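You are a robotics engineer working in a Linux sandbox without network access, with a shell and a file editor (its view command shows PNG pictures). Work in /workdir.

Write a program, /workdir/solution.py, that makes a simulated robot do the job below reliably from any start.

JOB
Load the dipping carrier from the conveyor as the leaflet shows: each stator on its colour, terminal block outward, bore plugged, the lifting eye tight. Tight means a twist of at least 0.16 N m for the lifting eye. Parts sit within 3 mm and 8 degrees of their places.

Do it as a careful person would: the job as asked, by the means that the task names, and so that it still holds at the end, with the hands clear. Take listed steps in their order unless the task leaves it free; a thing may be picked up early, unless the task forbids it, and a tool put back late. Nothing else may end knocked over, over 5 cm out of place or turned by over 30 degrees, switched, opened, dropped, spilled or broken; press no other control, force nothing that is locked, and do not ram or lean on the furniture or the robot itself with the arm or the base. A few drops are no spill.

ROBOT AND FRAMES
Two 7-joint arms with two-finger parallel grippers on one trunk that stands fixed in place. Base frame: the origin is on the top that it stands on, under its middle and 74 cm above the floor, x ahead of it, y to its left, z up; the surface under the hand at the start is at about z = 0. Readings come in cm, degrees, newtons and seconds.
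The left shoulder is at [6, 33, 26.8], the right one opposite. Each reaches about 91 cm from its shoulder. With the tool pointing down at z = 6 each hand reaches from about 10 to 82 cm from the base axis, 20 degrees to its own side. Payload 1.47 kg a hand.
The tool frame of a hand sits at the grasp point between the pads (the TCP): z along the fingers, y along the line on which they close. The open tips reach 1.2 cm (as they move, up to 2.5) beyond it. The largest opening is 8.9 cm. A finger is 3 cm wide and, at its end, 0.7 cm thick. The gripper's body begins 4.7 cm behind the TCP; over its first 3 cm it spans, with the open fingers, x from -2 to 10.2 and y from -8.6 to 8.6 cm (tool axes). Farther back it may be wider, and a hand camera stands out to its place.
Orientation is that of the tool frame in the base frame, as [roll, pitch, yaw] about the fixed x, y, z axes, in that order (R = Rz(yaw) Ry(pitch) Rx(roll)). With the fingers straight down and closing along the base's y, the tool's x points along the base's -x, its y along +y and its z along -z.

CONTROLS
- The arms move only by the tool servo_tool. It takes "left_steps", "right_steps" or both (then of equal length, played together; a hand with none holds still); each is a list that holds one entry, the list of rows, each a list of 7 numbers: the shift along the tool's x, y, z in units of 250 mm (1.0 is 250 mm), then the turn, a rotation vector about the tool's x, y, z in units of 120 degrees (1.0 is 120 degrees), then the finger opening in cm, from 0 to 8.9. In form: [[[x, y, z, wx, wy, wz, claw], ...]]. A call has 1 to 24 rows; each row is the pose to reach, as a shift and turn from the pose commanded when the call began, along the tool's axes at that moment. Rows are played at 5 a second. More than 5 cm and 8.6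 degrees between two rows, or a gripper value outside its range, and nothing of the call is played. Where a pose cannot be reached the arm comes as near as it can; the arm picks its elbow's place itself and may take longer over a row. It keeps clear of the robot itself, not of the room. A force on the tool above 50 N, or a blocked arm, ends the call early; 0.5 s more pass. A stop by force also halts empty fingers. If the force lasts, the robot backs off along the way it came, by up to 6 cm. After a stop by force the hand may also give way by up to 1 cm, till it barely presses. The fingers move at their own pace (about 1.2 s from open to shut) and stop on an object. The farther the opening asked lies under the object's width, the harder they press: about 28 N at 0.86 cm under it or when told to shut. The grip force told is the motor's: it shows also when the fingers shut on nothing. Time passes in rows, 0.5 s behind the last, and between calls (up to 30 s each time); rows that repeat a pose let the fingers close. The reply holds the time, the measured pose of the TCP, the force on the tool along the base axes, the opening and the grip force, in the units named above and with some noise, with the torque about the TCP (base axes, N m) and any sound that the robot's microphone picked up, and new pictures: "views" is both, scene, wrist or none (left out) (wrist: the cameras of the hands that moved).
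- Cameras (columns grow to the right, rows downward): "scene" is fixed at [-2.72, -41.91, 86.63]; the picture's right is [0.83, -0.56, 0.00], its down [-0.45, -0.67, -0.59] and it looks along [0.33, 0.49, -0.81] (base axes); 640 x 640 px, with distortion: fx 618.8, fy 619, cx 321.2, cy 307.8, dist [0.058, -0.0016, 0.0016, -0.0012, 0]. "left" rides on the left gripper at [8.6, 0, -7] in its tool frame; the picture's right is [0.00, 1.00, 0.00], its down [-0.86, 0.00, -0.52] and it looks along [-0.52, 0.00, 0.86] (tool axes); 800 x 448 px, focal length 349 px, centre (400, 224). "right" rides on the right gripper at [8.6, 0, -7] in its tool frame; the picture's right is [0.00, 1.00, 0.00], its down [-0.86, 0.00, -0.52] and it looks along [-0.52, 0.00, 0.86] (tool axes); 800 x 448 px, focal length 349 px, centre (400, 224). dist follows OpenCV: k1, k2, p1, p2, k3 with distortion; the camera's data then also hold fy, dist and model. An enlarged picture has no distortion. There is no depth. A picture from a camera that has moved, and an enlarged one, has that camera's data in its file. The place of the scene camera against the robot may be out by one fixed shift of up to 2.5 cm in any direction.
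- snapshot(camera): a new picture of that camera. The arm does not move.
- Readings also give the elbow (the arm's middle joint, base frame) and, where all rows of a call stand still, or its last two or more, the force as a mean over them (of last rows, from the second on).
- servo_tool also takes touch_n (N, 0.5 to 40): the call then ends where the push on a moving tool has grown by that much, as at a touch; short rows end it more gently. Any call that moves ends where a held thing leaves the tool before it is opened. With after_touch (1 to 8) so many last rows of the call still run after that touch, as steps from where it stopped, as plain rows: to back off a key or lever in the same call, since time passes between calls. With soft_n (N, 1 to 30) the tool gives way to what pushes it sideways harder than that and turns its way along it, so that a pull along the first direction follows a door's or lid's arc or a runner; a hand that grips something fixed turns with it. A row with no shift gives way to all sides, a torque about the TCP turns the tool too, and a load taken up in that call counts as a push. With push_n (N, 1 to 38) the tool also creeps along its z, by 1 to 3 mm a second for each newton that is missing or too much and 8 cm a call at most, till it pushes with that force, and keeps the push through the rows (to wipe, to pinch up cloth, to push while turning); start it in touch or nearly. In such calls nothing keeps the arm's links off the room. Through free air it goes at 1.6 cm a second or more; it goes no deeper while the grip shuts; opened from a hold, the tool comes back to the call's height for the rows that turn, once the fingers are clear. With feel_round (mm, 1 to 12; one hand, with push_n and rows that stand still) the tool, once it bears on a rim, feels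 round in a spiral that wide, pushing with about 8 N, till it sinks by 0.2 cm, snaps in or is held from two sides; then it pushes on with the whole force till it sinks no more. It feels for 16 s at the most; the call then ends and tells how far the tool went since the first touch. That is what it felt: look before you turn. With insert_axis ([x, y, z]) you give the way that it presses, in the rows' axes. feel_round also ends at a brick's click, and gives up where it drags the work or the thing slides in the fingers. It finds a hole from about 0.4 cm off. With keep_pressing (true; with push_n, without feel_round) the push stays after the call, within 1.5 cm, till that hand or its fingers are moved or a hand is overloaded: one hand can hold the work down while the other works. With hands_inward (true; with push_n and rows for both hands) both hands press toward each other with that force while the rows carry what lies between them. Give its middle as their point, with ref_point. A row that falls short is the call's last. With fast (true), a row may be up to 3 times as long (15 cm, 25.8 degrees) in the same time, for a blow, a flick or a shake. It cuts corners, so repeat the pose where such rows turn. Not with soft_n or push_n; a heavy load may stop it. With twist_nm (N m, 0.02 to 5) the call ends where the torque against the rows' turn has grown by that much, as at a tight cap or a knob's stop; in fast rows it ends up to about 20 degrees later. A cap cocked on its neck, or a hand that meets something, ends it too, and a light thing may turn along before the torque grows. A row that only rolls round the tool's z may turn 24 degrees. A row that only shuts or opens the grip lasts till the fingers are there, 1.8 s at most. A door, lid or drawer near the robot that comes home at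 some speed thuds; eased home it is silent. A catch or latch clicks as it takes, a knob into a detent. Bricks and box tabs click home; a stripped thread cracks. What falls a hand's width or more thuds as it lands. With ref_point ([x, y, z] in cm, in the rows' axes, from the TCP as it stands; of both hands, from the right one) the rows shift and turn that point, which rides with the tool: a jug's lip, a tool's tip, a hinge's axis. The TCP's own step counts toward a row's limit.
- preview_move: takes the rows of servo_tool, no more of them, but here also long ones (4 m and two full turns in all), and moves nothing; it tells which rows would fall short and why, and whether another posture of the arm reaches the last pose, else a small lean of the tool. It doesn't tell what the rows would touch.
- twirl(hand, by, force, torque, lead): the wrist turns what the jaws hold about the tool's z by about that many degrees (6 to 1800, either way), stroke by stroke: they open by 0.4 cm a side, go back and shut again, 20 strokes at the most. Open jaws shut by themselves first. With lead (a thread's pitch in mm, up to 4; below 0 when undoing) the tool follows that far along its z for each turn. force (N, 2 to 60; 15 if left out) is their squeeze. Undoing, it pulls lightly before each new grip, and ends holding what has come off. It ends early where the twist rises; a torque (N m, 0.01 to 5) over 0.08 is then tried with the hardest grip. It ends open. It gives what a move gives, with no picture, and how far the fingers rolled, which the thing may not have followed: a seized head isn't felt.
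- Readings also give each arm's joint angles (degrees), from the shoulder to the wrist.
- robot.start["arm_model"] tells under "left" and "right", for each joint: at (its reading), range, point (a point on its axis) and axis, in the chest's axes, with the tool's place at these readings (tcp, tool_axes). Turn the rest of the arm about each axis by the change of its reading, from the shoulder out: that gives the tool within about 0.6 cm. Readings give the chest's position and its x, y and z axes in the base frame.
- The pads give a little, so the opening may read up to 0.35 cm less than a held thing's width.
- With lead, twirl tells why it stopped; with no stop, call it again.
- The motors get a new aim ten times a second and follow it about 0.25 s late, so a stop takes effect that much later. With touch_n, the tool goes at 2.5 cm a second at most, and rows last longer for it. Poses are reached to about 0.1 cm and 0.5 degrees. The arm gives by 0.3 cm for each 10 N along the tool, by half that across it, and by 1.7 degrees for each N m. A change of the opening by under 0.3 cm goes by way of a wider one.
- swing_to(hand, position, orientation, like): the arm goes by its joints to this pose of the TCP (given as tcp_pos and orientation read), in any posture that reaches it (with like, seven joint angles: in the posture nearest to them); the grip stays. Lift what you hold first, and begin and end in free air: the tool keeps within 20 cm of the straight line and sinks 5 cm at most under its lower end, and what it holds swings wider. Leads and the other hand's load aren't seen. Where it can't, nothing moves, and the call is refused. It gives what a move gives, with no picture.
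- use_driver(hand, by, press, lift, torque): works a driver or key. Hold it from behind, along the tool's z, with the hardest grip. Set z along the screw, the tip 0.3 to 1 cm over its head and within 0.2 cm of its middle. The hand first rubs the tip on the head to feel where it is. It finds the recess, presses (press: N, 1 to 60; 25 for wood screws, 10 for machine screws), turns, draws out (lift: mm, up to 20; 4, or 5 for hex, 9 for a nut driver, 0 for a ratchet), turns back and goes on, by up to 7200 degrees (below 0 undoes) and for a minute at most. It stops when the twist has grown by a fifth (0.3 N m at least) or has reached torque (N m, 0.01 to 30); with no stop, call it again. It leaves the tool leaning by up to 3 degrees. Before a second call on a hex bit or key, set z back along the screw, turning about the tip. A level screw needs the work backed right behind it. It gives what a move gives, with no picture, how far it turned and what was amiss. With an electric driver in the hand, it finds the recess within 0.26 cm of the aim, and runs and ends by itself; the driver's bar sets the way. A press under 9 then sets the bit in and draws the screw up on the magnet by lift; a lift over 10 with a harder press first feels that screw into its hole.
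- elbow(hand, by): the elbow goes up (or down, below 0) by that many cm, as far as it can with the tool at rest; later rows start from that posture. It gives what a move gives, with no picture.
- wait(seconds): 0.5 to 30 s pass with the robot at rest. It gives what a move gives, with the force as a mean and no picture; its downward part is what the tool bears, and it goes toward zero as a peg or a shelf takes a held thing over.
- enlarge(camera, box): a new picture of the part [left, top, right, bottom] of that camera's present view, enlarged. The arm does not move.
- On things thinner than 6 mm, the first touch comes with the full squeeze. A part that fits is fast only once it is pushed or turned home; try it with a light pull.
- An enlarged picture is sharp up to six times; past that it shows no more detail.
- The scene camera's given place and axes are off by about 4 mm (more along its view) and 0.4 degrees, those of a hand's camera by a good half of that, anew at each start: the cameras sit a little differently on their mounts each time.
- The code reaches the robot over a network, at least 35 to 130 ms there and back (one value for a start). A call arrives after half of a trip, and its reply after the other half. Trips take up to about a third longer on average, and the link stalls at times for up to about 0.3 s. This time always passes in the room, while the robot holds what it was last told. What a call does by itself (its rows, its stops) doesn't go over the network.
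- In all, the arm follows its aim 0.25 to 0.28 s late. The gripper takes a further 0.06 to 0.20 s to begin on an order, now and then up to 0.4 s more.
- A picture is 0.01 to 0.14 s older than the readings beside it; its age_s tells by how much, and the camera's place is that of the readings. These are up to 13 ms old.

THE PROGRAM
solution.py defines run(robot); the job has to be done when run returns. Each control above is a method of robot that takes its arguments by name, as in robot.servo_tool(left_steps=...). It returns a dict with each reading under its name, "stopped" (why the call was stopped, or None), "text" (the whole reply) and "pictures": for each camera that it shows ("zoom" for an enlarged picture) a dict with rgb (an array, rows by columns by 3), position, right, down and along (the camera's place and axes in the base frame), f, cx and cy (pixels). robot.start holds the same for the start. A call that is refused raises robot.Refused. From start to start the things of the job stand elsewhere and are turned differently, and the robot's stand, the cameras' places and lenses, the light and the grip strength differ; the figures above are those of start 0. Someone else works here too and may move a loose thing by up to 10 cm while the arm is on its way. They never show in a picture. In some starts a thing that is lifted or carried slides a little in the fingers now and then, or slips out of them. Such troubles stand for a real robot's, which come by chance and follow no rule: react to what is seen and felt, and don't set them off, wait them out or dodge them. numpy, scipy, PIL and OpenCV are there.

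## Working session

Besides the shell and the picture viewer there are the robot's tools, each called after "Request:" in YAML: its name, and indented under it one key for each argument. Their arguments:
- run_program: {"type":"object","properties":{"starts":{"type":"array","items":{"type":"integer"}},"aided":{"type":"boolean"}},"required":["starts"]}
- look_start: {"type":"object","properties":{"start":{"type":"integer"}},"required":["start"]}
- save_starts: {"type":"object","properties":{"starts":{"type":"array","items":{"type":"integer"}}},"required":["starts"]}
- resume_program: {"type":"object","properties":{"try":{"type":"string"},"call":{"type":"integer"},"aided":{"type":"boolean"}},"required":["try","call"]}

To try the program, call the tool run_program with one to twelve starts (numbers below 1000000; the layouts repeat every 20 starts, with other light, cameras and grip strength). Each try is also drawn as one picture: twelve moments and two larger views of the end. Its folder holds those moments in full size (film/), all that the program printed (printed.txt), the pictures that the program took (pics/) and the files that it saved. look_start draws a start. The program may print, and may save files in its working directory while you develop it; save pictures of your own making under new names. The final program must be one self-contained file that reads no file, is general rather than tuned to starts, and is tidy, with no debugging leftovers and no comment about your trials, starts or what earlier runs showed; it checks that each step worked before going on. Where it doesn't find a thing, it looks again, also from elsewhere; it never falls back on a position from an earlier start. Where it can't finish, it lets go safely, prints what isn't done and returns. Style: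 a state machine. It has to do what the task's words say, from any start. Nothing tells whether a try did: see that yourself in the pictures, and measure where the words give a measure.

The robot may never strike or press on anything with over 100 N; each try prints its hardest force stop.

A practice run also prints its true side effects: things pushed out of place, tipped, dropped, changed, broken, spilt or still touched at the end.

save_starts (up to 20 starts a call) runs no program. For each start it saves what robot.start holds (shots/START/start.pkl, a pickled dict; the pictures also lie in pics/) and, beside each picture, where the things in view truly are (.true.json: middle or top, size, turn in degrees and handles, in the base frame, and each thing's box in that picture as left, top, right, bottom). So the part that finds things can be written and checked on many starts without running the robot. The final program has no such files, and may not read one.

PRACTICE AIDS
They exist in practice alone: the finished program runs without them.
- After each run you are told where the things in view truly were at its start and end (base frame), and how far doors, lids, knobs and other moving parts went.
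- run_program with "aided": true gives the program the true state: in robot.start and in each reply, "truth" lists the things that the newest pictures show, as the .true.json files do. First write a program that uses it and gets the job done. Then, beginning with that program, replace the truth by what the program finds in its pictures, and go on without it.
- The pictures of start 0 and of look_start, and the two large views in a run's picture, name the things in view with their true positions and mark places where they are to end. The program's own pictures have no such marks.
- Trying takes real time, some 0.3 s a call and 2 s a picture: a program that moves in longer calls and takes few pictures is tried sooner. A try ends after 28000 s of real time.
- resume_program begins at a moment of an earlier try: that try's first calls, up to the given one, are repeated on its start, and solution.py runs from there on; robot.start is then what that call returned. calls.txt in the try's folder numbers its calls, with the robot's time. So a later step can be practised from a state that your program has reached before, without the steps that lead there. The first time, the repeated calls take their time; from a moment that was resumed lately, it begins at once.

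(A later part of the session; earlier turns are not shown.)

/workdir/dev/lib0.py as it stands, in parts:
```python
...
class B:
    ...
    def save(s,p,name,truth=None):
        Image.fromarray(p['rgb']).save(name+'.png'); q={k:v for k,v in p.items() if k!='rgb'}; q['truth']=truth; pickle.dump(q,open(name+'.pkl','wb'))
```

```bash
cd /workdir/runs/003_start1; ls . pics; cat calls.txt | cut -c1-150 | head -8; cat > /workdir/dev/mont.py <<'E'
import sys
from PIL import Image
out,cols,scale=sys.argv[1],int(sys.argv[2]),float(sys.argv[3])
ims=[Image.open(f).convert('RGB') for f in sys.argv[4:]]
ims=[i.resize((int(i.width*scale),int(i.height*scale)),Image.LANCZOS) for i in ims]
w=max(i.width for i in ims);h=max(i.height for i in ims)
W=Image.new('RGB',(w*cols,h*((len(ims)+cols-1)//cols)))
for k,i in enumerate(ims): W.paste(i,((k%cols)*w,(k//cols)*h))
W.save('/workdir/pics/'+out+'.png'); print(W.size)
E
python3 /workdir/dev/mont.py a 3 0.8 leaf?.png;python3 /workdir/dev/mont.py b 3 0.8 leaf.png conv.png conv2.png carr.png eye.png plug.png
```

```text
.:
calls.txt
carr.pkl
carr.png
conv.pkl
conv.png
conv2.pkl
conv2.png
eye.pkl
eye.png
film
film.png
l0.pkl
l0.png
l0z.pkl
l0z.png
l1.pkl
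l1.png
l2.pkl
l2.png
leaf.pkl
leaf.png
leaf0.pkl
leaf0.png
leaf1.pkl
leaf1.png
leaf2.pkl
leaf2.png
leaf3.pkl
leaf3.png
leaf4.pkl
leaf4.png
leaf5.pkl
leaf5.png
pics
plug.pkl
plug.png
printed.txt
s.pkl
s.png
solution.py

pics:
000_left.json
000_left.png
000_right.json
000_right.png
000_scene.json
000_scene.png
003_scene.json
003_scene.png
004_zoom.json
004_zoom.png
005_zoom.json
005_zoom.png
006_zoom.json
006_zoom.png
007_zoom.json
007_zoom.png
008_zoom.json
008_zoom.png
009_zoom.json
009_zoom.png
010_zoom.json
010_zoom.png
011_zoom.json
011_zoom.png
012_zoom.json
012_zoom.png
013_zoom.json
013_zoom.png
014_zoom.json
014_zoom.png
015_zoom.json
015_zoom.png
018_left.json
018_left.png
019_zoom.json
019_zoom.png
022_left.json
022_left.png
024_left.json
024_left.png
1 2.2 s servo_tool
2 4.2 s servo_tool
3 4.3 s snapshot
4 4.5 s enlarge
5 4.8 s enlarge
6 5.1 s enlarge
7 5.4 s enlarge
8 5.7 s enlarge
(1536, 1024)
(1536, 1024)
```

View /workdir/pics/a.png

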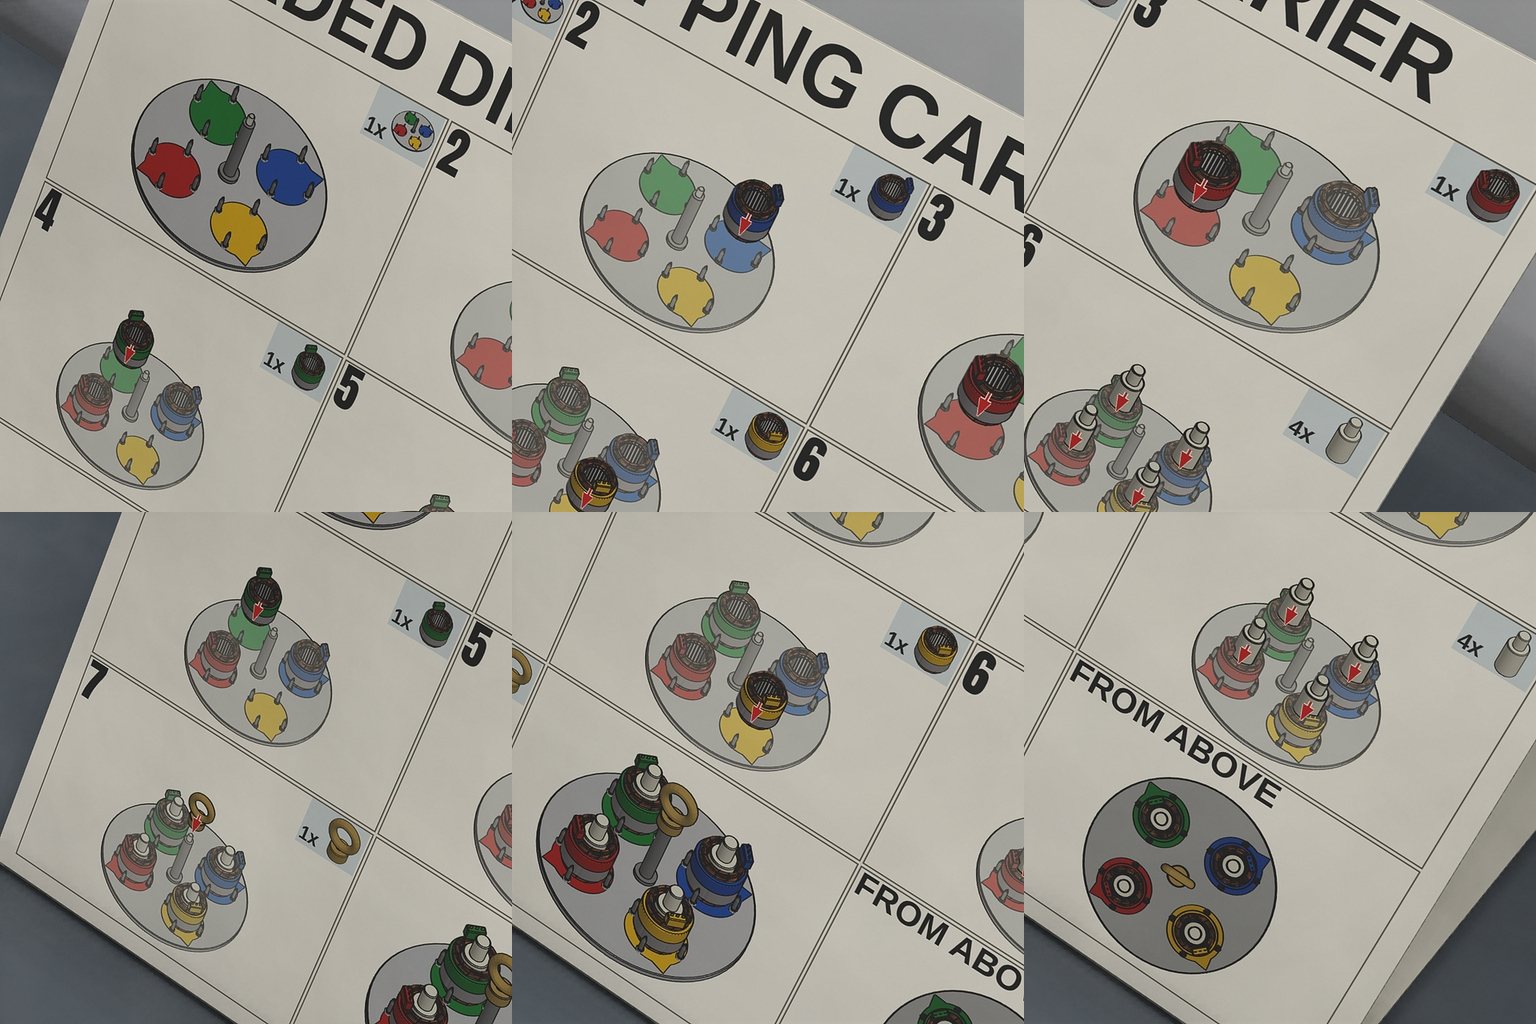

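View /workdir/pics/b.png

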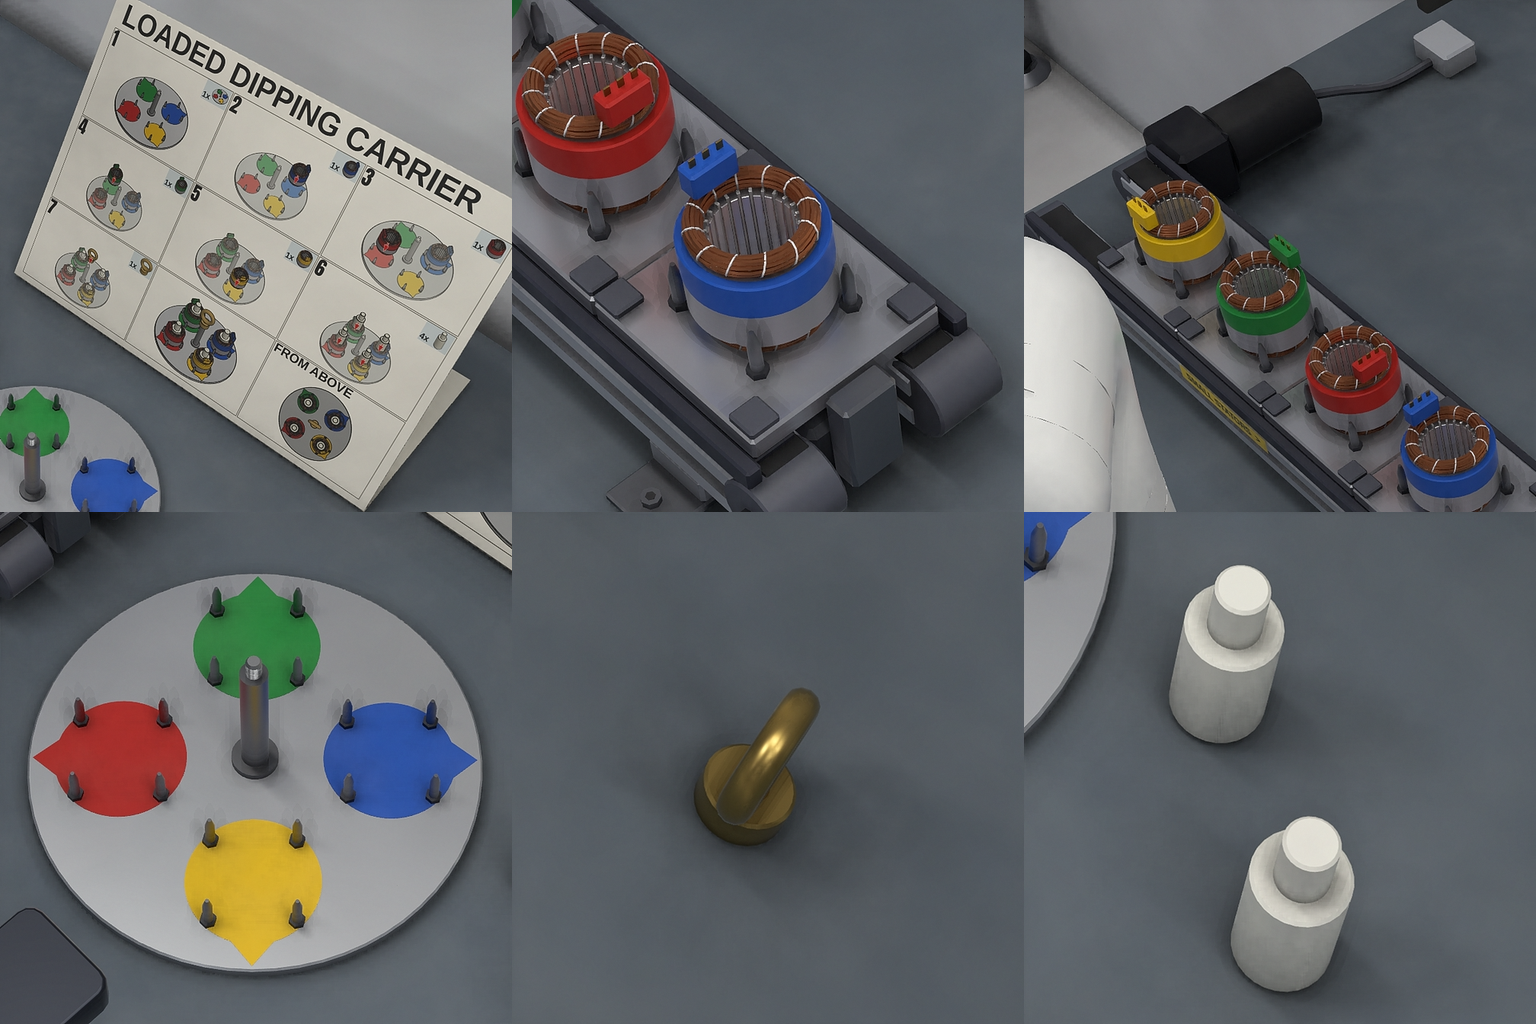

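```bash
cd /workdir/runs/003_start1; python3 /workdir/dev/mont.py a 2 1 l0.png l0z.png l1.png l2.png; cat pics/019_zoom.json; python3 -c "
import pickle;print(pickle.load(open('l0z.pkl','rb')))"
```

```text
(1600, 896)
{"position": [21.34, 26.36, 27.07], "right": [-0.0007, 1.0, -0.0002], "down": [0.8561, 0.0006, 0.5168], "along": [0.5168, 0.0002, -0.8562], "f": 780.9, "cx": 400.0, "cy": 389.8, "age_s": 0.036}{'position': array([21.34, 26.36, 27.07]), 'right': array([-7.e-04,  1.e+00, -2.e-04]), 'down': array([8.561e-01, 6.000e-04, 5.168e-01]), 'along': array([ 5.168e-01,  2.000e-04, -8.562e-01]), 'f': 780.9, 'cx': 400.0, 'cy': 389.8, 'age_s': 0.036, 'truth': [{'name': 'blue-banded stator', 'centre': [25.0, 26.5, 9.4], 'size': [5.4, 5.4, 6.1], 'yaw': 90.0, 'tilt': 0, 'foot_top_z': [6.3, 12.4]}, {'name': 'red-banded stator', 'centre': [25.0, 35.4, 9.4], 'size': [5.4, 5.4, 6.1], 'yaw': -90.0, 'tilt': 0, 'foot_top_z': [6.3, 12.4]}, {'name': 'green-banded stator', 'centre': [25.0, 44.2, 9.4], 'size': [5.4, 5.4, 6.1], 'yaw': 0.0, 'tilt': 0, 'foot_top_z': [6.3, 12.4]}, {'name': 'yellow-banded stator', 'centre': [25.0, 53.1, 9.4], 'size': [5.4, 5.4, 6.1], 'yaw': -180.0, 'tilt': 0, 'foot_top_z': [6.3, 12.4]}, {'name': 'masking plug', 'centre': [23.9, -16.0, 3.6], 'size': [2.9, 2.9, 7.2], 'yaw': 150.0, 'tilt': 0, 'foot_top_z': [0.0, 7.2]}, {'name': 'masking plug', 'centre': [28.4, -9.7, 3.6], 'size': [2.9, 2.9, 7.2], 'yaw': -179.0, 'tilt': 0, 'foot_top_z': [0.0, 7.2]}, {'name': 'masking plug', 'centre': [24.1, -29.4, 3.6], 'size': [2.9, 2.9, 7.2], 'yaw': -5.0, 'tilt': 0, 'foot_top_z': [0.0, 7.2]}, {'name': 'masking plug', 'centre': [13.1, -14.7, 3.6], 'size': [2.9, 2.9, 7.2], 'yaw': 53.0, 'tilt': 0, 'foot_top_z': [0.0, 7.2]}, {'name': 'lifting eye', 'centre': [35.9, -25.6, 2.8],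 'size': [4.3, 2.6, 5.5], 'yaw': -174.0, 'tilt': 0, 'foot_top_z': [0.0, 5.5]}, {'name': 'small pallet', 'centre': [25.0, 26.5, 6.8], 'size': [8.8, 8.6, 3.5], 'yaw': -90.0, 'tilt': 0, 'foot_top_z': [5.0, 8.5]}, {'name': 'small pallet', 'centre': [25.0, 35.4, 6.8], 'size': [8.8, 8.6, 3.5], 'yaw': -90.0, 'tilt': 0, 'foot_top_z': [5.0, 8.5]}, {'name': 'small pallet', 'centre': [25.0, 44.2, 6.8], 'size': [8.8, 8.6, 3.5], 'yaw': -90.0, 'tilt': 0, 'foot_top_z': [5.0, 8.5]}, {'name': 'dipping carrier', 'centre': [23.0, 5.0, 5.0], 'size': [23.0, 23.0, 9.9], 'yaw': -90.0, 'tilt': 0, 'foot_top_z': [0.0, 9.9]}, {'name': 'small pallet', 'centre': [25.0, 53.1, 6.8], 'size': [8.8, 8.6, 3.5], 'yaw': -90.0, 'tilt': 0, 'foot_top_z': [5.0, 8.5]}, {'name': 'leaflet', 'centre': [50.7, 4.5, 13.3], 'size': [42.0, 19.3, 26.5], 'yaw': -86.0, 'tilt': 0, 'foot_top_z': [0.0, 26.5]}]}
```

View /workdir/pics/a.png

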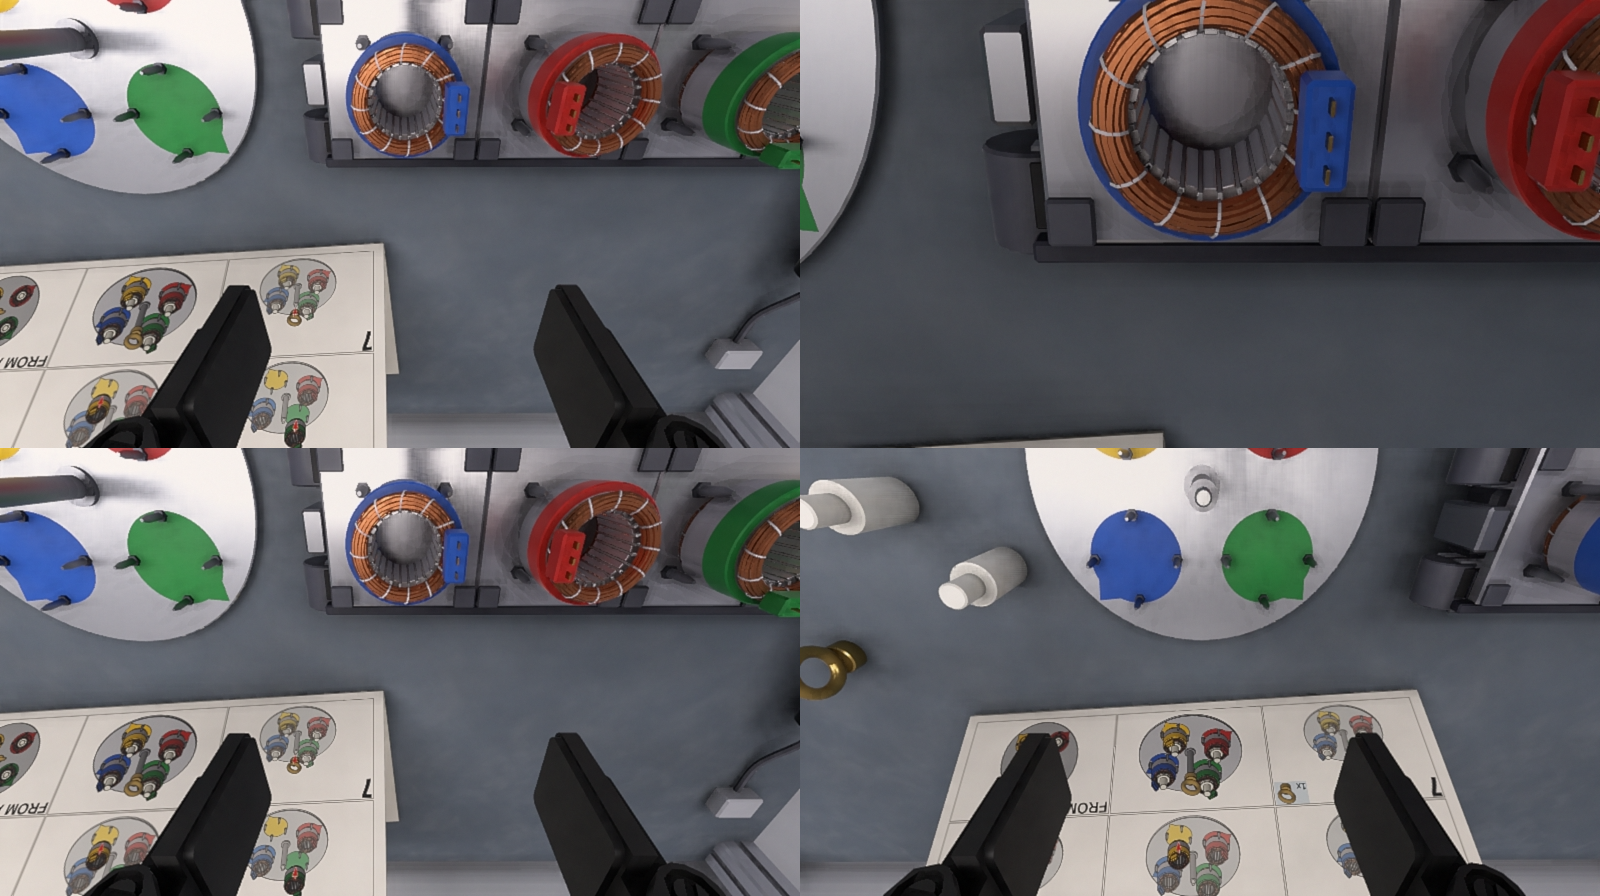

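View /workdir/runs/003_start1/film.png

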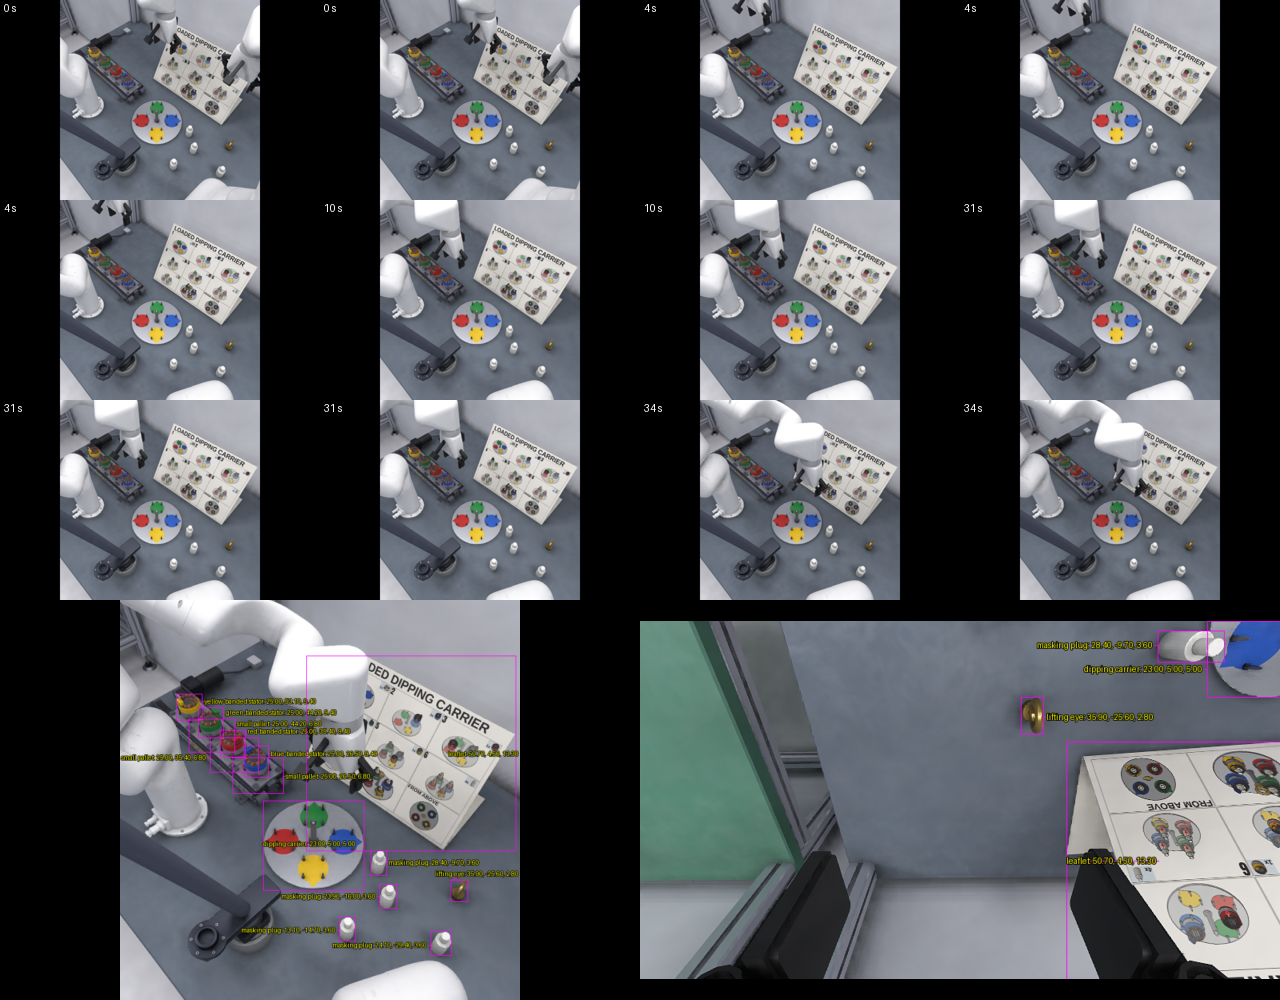

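```bash
cd /workdir; python3 dev/mont.py a 5 0.6 $(for s in 6 7 8 9 10 11 12 13 14 15 16 17 18 19; do echo shots/$s/pics/000_scene.png; done); python3 - <<'E'
import pickle,numpy as np
from scipy.spatial.transform import Rotation as Rot
np.set_printoptions(precision=4,suppress=True)
for s in range(0,20,3):
    d=pickle.load(open(f'shots/{s}/start.pkl','rb'))
    for h in('left','right'):
        R=Rot.from_euler('xyz',d[h+'_orientation'],degrees=True).as_matrix();c=d['pictures'][h]
        print(s,h,R.T@(c['position']-d[h+'_tcp_pos']),R.T@c['along'],R.T@c['right'],d[h+'_joint angles'])
E
```

```text
(1920, 1152)
0 left [ 8.52  0.01 -6.99] [-0.516   0.0001  0.8565] [0.0009 1.     0.0004] [39.8, -12.0, -1.0, 118.5, -0.2, 73.5, -141.1]
0 right [ 8.53  0.07 -6.99] [-0.5156  0.0001  0.8568] [0.0006 1.     0.0003] [84.8, -49.9, -53.3, 126.6, -37.8, 89.0, -135.2]
3 left [ 8.58 -0.09 -7.  ] [-0.5177 -0.0014  0.8555] [-0.001   1.      0.0009] [40.2, -9.1, 0.2, 116.8, 0.0, 72.3, -139.6]
3 right [ 8.48 -0.08 -7.03] [-0.5173 -0.0017  0.8558] [-0.0012  1.      0.0013] [-61.8, -11.4, 40.4, 109.7, 7.5, 79.1, 156.6]
6 left [ 8.4678  0.0478 -7.0149] [-0.5161 -0.0009  0.8565] [-0.0003  1.      0.0009] [35.0, -9.5, 4.9, 109.1, 0.9, 80.2, -140.3]
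6 right [ 8.5178  0.13   -7.0049] [-0.5162 -0.0007  0.8564] [-0.0002  1.      0.0008] [73.6, -44.2, -43.9, 131.0, -29.1, 84.7, -138.1]
9 left [ 8.58 -0.09 -7.02] [-0.5161  0.0005  0.8565] [ 0.0004  1.     -0.0004] [44.9, -17.2, -8.2, 123.9, -2.5, 73.1, -142.1]
9 right [ 8.5178 -0.0822 -7.0147] [-0.5161  0.0005  0.8565] [ 0.0002  1.     -0.0004] [70.4, -50.6, -40.2, 130.8, -30.1, 91.8, -138.8]
12 left [ 8.48  0.   -6.98] [-0.518   0.0023  0.8554] [ 0.0015  1.     -0.0018] [61.6, -27.7, -23.6, 122.2, -10.8, 83.7, -138.4]
12 right [ 8.5   0.1  -6.99] [-0.5178  0.0022  0.8555] [ 0.0014  1.     -0.0018] [68.3, -33.4, -47.2, 130.0, -24.6, 75.6, -147.2]
15 left [ 8.53  0.06 -7.01] [-0.515  -0.0013  0.8571] [-0.0013  1.      0.0008] [61.4, -26.0, -23.6, 124.4, -10.3, 79.9, -138.3]
15 right [ 8.66  0.09 -6.98] [-0.5156 -0.0022  0.8569] [-0.0015  1.      0.0017] [77.1, -37.0, -44.6, 123.8, -25.2, 85.0, -138.7]
18 left [ 8.5   0.02 -7.01] [-0.5183  0.0008  0.8553] [ 0.0013  1.     -0.0002] [61.3, -25.3, -23.7, 125.4, -10.1, 78.2, -138.2]
18 right [ 8.55  0.12 -6.98] [-0.5183  0.0007  0.8552] [ 0.001   1.     -0.0002] [61.4, -28.3, -24.2, 125.9, -11.3, 80.4, -138.2]
```

View /workdir/pics/a.png

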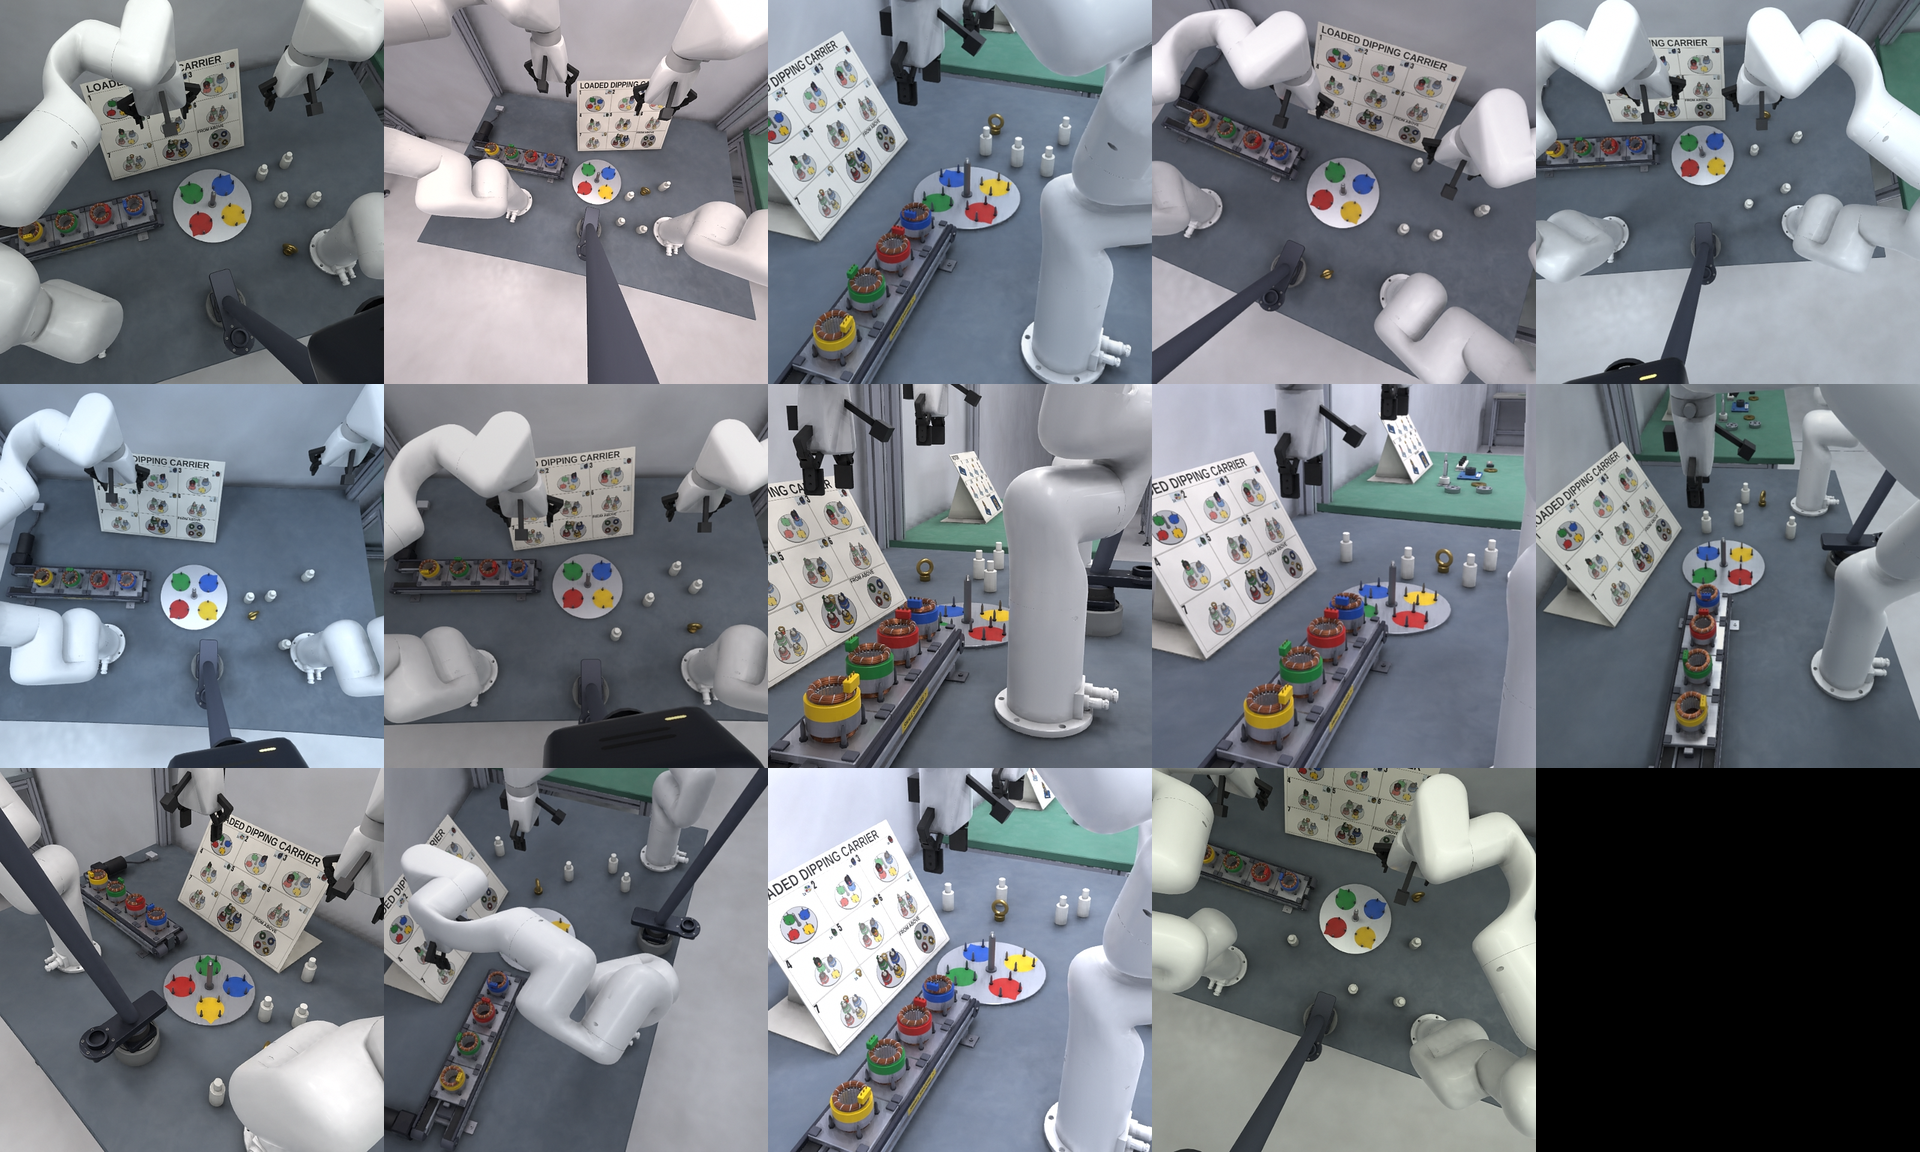

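```bash
cd /workdir; cat > dev/lib0.py <<'E'
import numpy as np, cv2, pickle
from scipy.spatial.transform import Rotation as Rot
from PIL import Image
np.set_printoptions(precision=3,suppress=True)
SH={'left':np.array([6,33.]),'right':np.array([6,-33.])}
def rpy(o): return Rot.from_euler('xyz',o,degrees=True).as_matrix()
def down(yaw,tilt=0,roll=0):
    c,s=np.cos(np.radians(yaw)),np.sin(np.radians(yaw))
    R=np.array([[c,s,0],[s,-c,0],[0,0,-1.]])
    return R@Rot.from_rotvec([roll,tilt,0],degrees=True).as_matrix()
def split(R):
    q=Rot.from_matrix(down(0).T@R).as_quat(); yaw=-np.degrees(2*np.arctan2(q[2],q[3]))
    l=Rot.from_matrix(down(yaw).T@R).as_rotvec(degrees=True); return yaw,l[1],l[0]
def wrap(a): return (a+180)%360-180
def azi(h,p): d=np.array(p[:2])-SH[h]; return np.degrees(np.arctan2(d[1],d[0]))
class B:
    def __init__(s,robot):
        s.r=robot; s.last=robot.start; s.claw={h:robot.start[h+'_grip_width'] for h in('left','right')}; s.n=0
        for h in s.claw: s.claw[h]=8.9 if s.claw[h]>8.7 else (s.claw[h] if robot.start[h+'_gripper_force']<3 else 0)
    def pose(s,h): return np.array(s.last[h+'_tcp_pos']),rpy(s.last[h+'_orientation'])
    def par(s,h):
        p,R=s.pose(h); y,t,r=split(R); ref=azi(h,p)+s.last[h+'_joint angles'][6]*(1 if h=='left' else -1)
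        return np.array([*p,ref+wrap(y-ref),t,r])
    def rows(s,h,p=None,yaw=None,tilt=None,roll=0,step=4,hold=0,astep=8):
        a=s.par(h); b=a.copy(); p0,R0=s.pose(h)
        if p is not None: b[:3]=p
        if yaw is not None: b[3]=azi(h,b)+wrap(yaw-azi(h,b)); b[4]=0; b[5]=roll
        if tilt is not None: b[4]=tilt; b[5]=roll
        n=max(1,int(np.ceil(max(np.linalg.norm((b-a)[:3])/step,np.linalg.norm((b-a)[3:])/astep))))
        rows=[]
        for i in range(1,n+1):
            q=a+(b-a)*i/n
            rows.append([float(x) for x in [*(R0.T@(q[:3]-p0)/25),*(Rot.from_matrix(R0.T@down(*q[3:])).as_rotvec(degrees=True)/120),s.claw[h]]])
        return rows+[rows[-1]]*hold
    def move(s,h,p=None,yaw=None,tilt=None,roll=0,claw=None,step=4,hold=0,astep=8,**kw):
        if claw is not None: s.claw[h]=claw
        for _ in range(8):
            rows=s.rows(h,p,yaw,tilt,roll,step,hold,astep)
            s.last=s.r.servo_tool(**{h+'_steps':[rows[:21]]},**kw)
            if s.last['stopped']: print('STOP',s.last['stopped'])
            if len(rows)<=21 or s.last['stopped']: break
        if p is not None and np.linalg.norm(s.pose(h)[0]-p)>.5: print('short',h,p,s.par(h),s.last[h+'_joint angles'])
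        return s.last
    def grip(s,h,w):
        s.claw[h]=w; s.last=s.r.servo_tool(**{h+'_steps':[[[0,0,0,0,0,0,w]]*3]}); return s.last
    def st(s,h,tag=''):
        l=s.last; print(tag,'t',l['clock'],s.par(h),'F',l.get(h+'_mean force',l[h+'_force']),'M',l[h+'_moment'],'w',l[h+'_grip_width'],l[h+'_gripper_force'],[x for x in l['text'].split('\n') if not x.startswith(('left','right','chest','clock'))])
    def look(s,h,T,d,yaw,tilt,row=170):
        R=down(yaw,tilt); ray=np.array([-.516,0,.8565])+np.array([-.8565,0,-.516])*(row-224)/348.6; ray/=np.linalg.norm(ray)
        p=np.array(T)-R@(ray*d+np.array([8.6,0,-7])); s.move(h,p,yaw,tilt,hold=3); return p
    def snap(s,c,name):
        r=s.r.snapshot(camera=c); p=r['pictures'][c]; s.save(p,name,r); return p
    def zoom(s,c,box,name):
        r=s.r.enlarge(camera=c,box=box); p=r['pictures']['zoom']; s.save(p,name,r); return p
    def save(s,p,name,r):
        Image.fromarray(p['rgb']).save(name+'.png'); q={k:v for k,v in p.items() if k!='rgb'}; q['reply']={k:v for k,v in r.items() if k!='pictures'}; q['last']={k:v for k,v in s.last.items() if k!='pictures'}; pickle.dump(q,open(name+'.pkl','wb')); s.truth=r.get('truth')
E
cp dev/lib0.py solution.py; cat >> solution.py <<'E'
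def run(robot):
    b=B(robot); L='left'; R='right'
    b.move(R,[35,-35,32])
    b.move(L,[35,19,32])
    C=[23,5,1]
    for i,(d,y,t) in enumerate([(32,-170,20),(32,-110,20),(32,-50,10),(36,10,20),(32,70,20),(30,70,0),(30,-90,0),(26,-90,20)]):
        print(b.look(L,C,d,y,t)); b.snap(L,f'c{i}')
    S=[25,26.5,9.5]
    b.move(L,[30,15,28])
    for i,(d,y,t) in enumerate([(22,-90,15),(24,-90,-35),(22,0,0),(22,90,0)]):
        print(b.look(L,S,d,y,t)); b.snap(L,f's{i}'); b.zoom(L,[275,100,525,240],f's{i}z')
        b.move(L,b.pose(L)[0]*[1,1,0]+[0,0,26])
    b.move(L,[30,15,30],-90,0)
    print(b.look(L,[23,5,7],22,80,-25)); b.snap(L,'p0'); b.zoom(L,[330,160,470,250],'p0z')
    b.move(L,[30,15,30],-90,0)
    b.move(L,[30,15,30],0,0)
    b.move(R,[35,-35,32],-90,0)
    print(b.look(R,[35.9,-25.6,2.8],22,-90,-30)); b.snap(R,'e0'); b.zoom(R,[300,110,500,230],'e0z')
    b.move(R,b.pose(R)[0]+[0,0,8])
    print(b.look(R,[24.1,-29.4,3.6],24,-70,-30)); b.snap(R,'g0'); b.zoom(R,[275,100,525,240],'g0z')
    b.move(R,[30,-30,30])
    print(b.look(R,[30,15,38],45,-90,-60)); b.snap(R,'h0'); b.zoom(R,[200,50,600,290],'h0z')
    for w in(5.4,1.7,0):
        b.grip(L,w); b.st(L); b.zoom(R,[200,50,600,290],f'h{w}z'); b.snap(L,f'f{w}')
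    b.grip(L,8.9)
    b.move(L,[30,15,30],-90,0)
    b.move(R,[30,-20,40],0,-20)
    print(b.look(R,[0,0,15],50,-20,-30)); b.snap(R,'m0')
    print(b.look(R,[30,15,38],45,-45,-60)); b.snap(R,'h1')
    b.move(L,[30,15,30],45,0); b.zoom(R,[200,50,600,290],'h1z')
E
```

```text
(no output)
```

Request:
run_program:
  starts: [1]
  aided: true

```text
start 1: the program ran to its end; ended at 114 s after 76 calls; force stops 0; side effects: none; picture: runs/004_start1/film.png
truly, at the start (base frame, cm): blue-banded stator middle [25.0, 26.5, 9.4], turned 90.0 degrees; red-banded stator middle [25.0, 35.4, 9.4], turned -90.0 degrees; green-banded stator middle [25.0, 44.2, 9.4], turned 0.0 degrees; yellow-banded stator middle [25.0, 53.1, 9.4], turned -180.0 degrees; masking plug middle [23.9, -16.0, 3.6], turned 150.0 degrees; masking plug middle [28.4, -9.7, 3.6], turned -179.0 degrees; masking plug middle [24.1, -29.4, 3.6], turned -5.0 degrees; masking plug middle [13.1, -14.7, 3.6], turned 53.0 degrees; lifting eye middle [35.9, -25.6, 2.8], turned -174.0 degrees; leaflet middle [50.7, 4.5, 13.3], turned -86.0 degrees; small pallet middle [25.0, 26.5, 6.8], turned -90.0 degrees; small pallet middle [25.0, 35.4, 6.8], turned -90.0 degrees; dipping carrier middle [23.0, 5.0, 5.0], turned -90.0 degrees; small pallet middle [25.0, 44.2, 6.8], turned -90.0 degrees; small pallet middle [25.0, 53.1, 6.8], turned -90.0 degrees
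truly, at the end (base frame, cm): blue-banded stator middle [25.0, 26.5, 9.4], turned 90.0 degrees; red-banded stator middle [25.0, 35.4, 9.4], turned -90.0 degrees; green-banded stator middle [25.0, 44.2, 9.4], turned 0.0 degrees; yellow-banded stator middle [25.0, 53.1, 9.4], turned -180.0 degrees; masking plug middle [23.9, -16.0, 3.6], turned 150.0 degrees; masking plug middle [28.4, -9.7, 3.6], turned -179.0 degrees; masking plug middle [24.1, -29.4, 3.6], turned -5.0 degrees; masking plug middle [13.1, -14.7, 3.6], turned 53.0 degrees; lifting eye middle [35.9, -25.6, 2.8], turned -174.0 degrees; small pallet middle [25.0, 26.5, 6.8], turned -90.0 degrees; leaflet middle [50.7, 4.5, 13.3], turned -86.0 degrees; dipping carrier middle [23.0, 5.0, 5.0], turned -90.0 degrees; small pallet middle [25.0, 35.4, 6.8], turned -90.0 degrees; small pallet middle [25.0, 44.2, 6.8], turned -90.0 degrees
[27.357  5.768 23.456]
[24.513  9.158 23.456]
[22.706  5.351 23.883]
[18.798  4.259 27.453]
[21.487  0.842 23.456]
[23.946  7.598 21.764]
[23.     2.235 21.764]
[23.     9.661 17.461]
[25.    30.214 22.336]
[25.    17.372 21.678]
[24.734 26.5   22.86 ]
[25.    26.234 22.86 ]
[23.939 10.323 19.221]
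[ 35.9   -32.05   14.503]
[ 26.847 -36.947  16.527]
[ 30.    -19.228  48.007]
 t 90.2 [29.85 15.04 30.07  0.3   0.3   0.1 ] F [-0.02, -0.02, 0.11] M [0.0, 0.02, 0.01] w 5.4 0.0 []
 t 92.7 [29.85 15.04 30.06  0.3   0.3   0.1 ] F [-0.04, -0.05, 0.16] M [0.03, 0.01, 0.02] w 1.69 0.0 []
 t 94.9 [29.85 15.04 30.06  0.3   0.3   0.1 ] F [-0.04, 0.07, 0.23] M [0.0, 0.01, -0.01] w 0.01 22.9 []
[26.868 -9.779 43.841]
short right [54.203 -9.203 48.007] [ 50.51   -9.24   47.43  -41.416 -55.601   0.399] [2.1, 49.5, 16.4, 19.5, 49.1, 134.7, 86.8]
[54.203 -9.203 48.007]
```

```bash
cd /workdir/runs/004_start1; python3 /workdir/dev/mont.py a 3 0.7 c?.png p0.png; python3 /workdir/dev/mont.py b 2 1 s0z.png s1z.png p0z.png e0z.png g0z.png s2z.png;  python3 /workdir/dev/mont.py c 3 0.8 h0z.png h5.4z.png h1.7z.png h0.png h1.png h1z.png m0.png f5.4.png f1.7.png
```

```text
(1680, 939)
(1600, 1344)
(1920, 1074)
```

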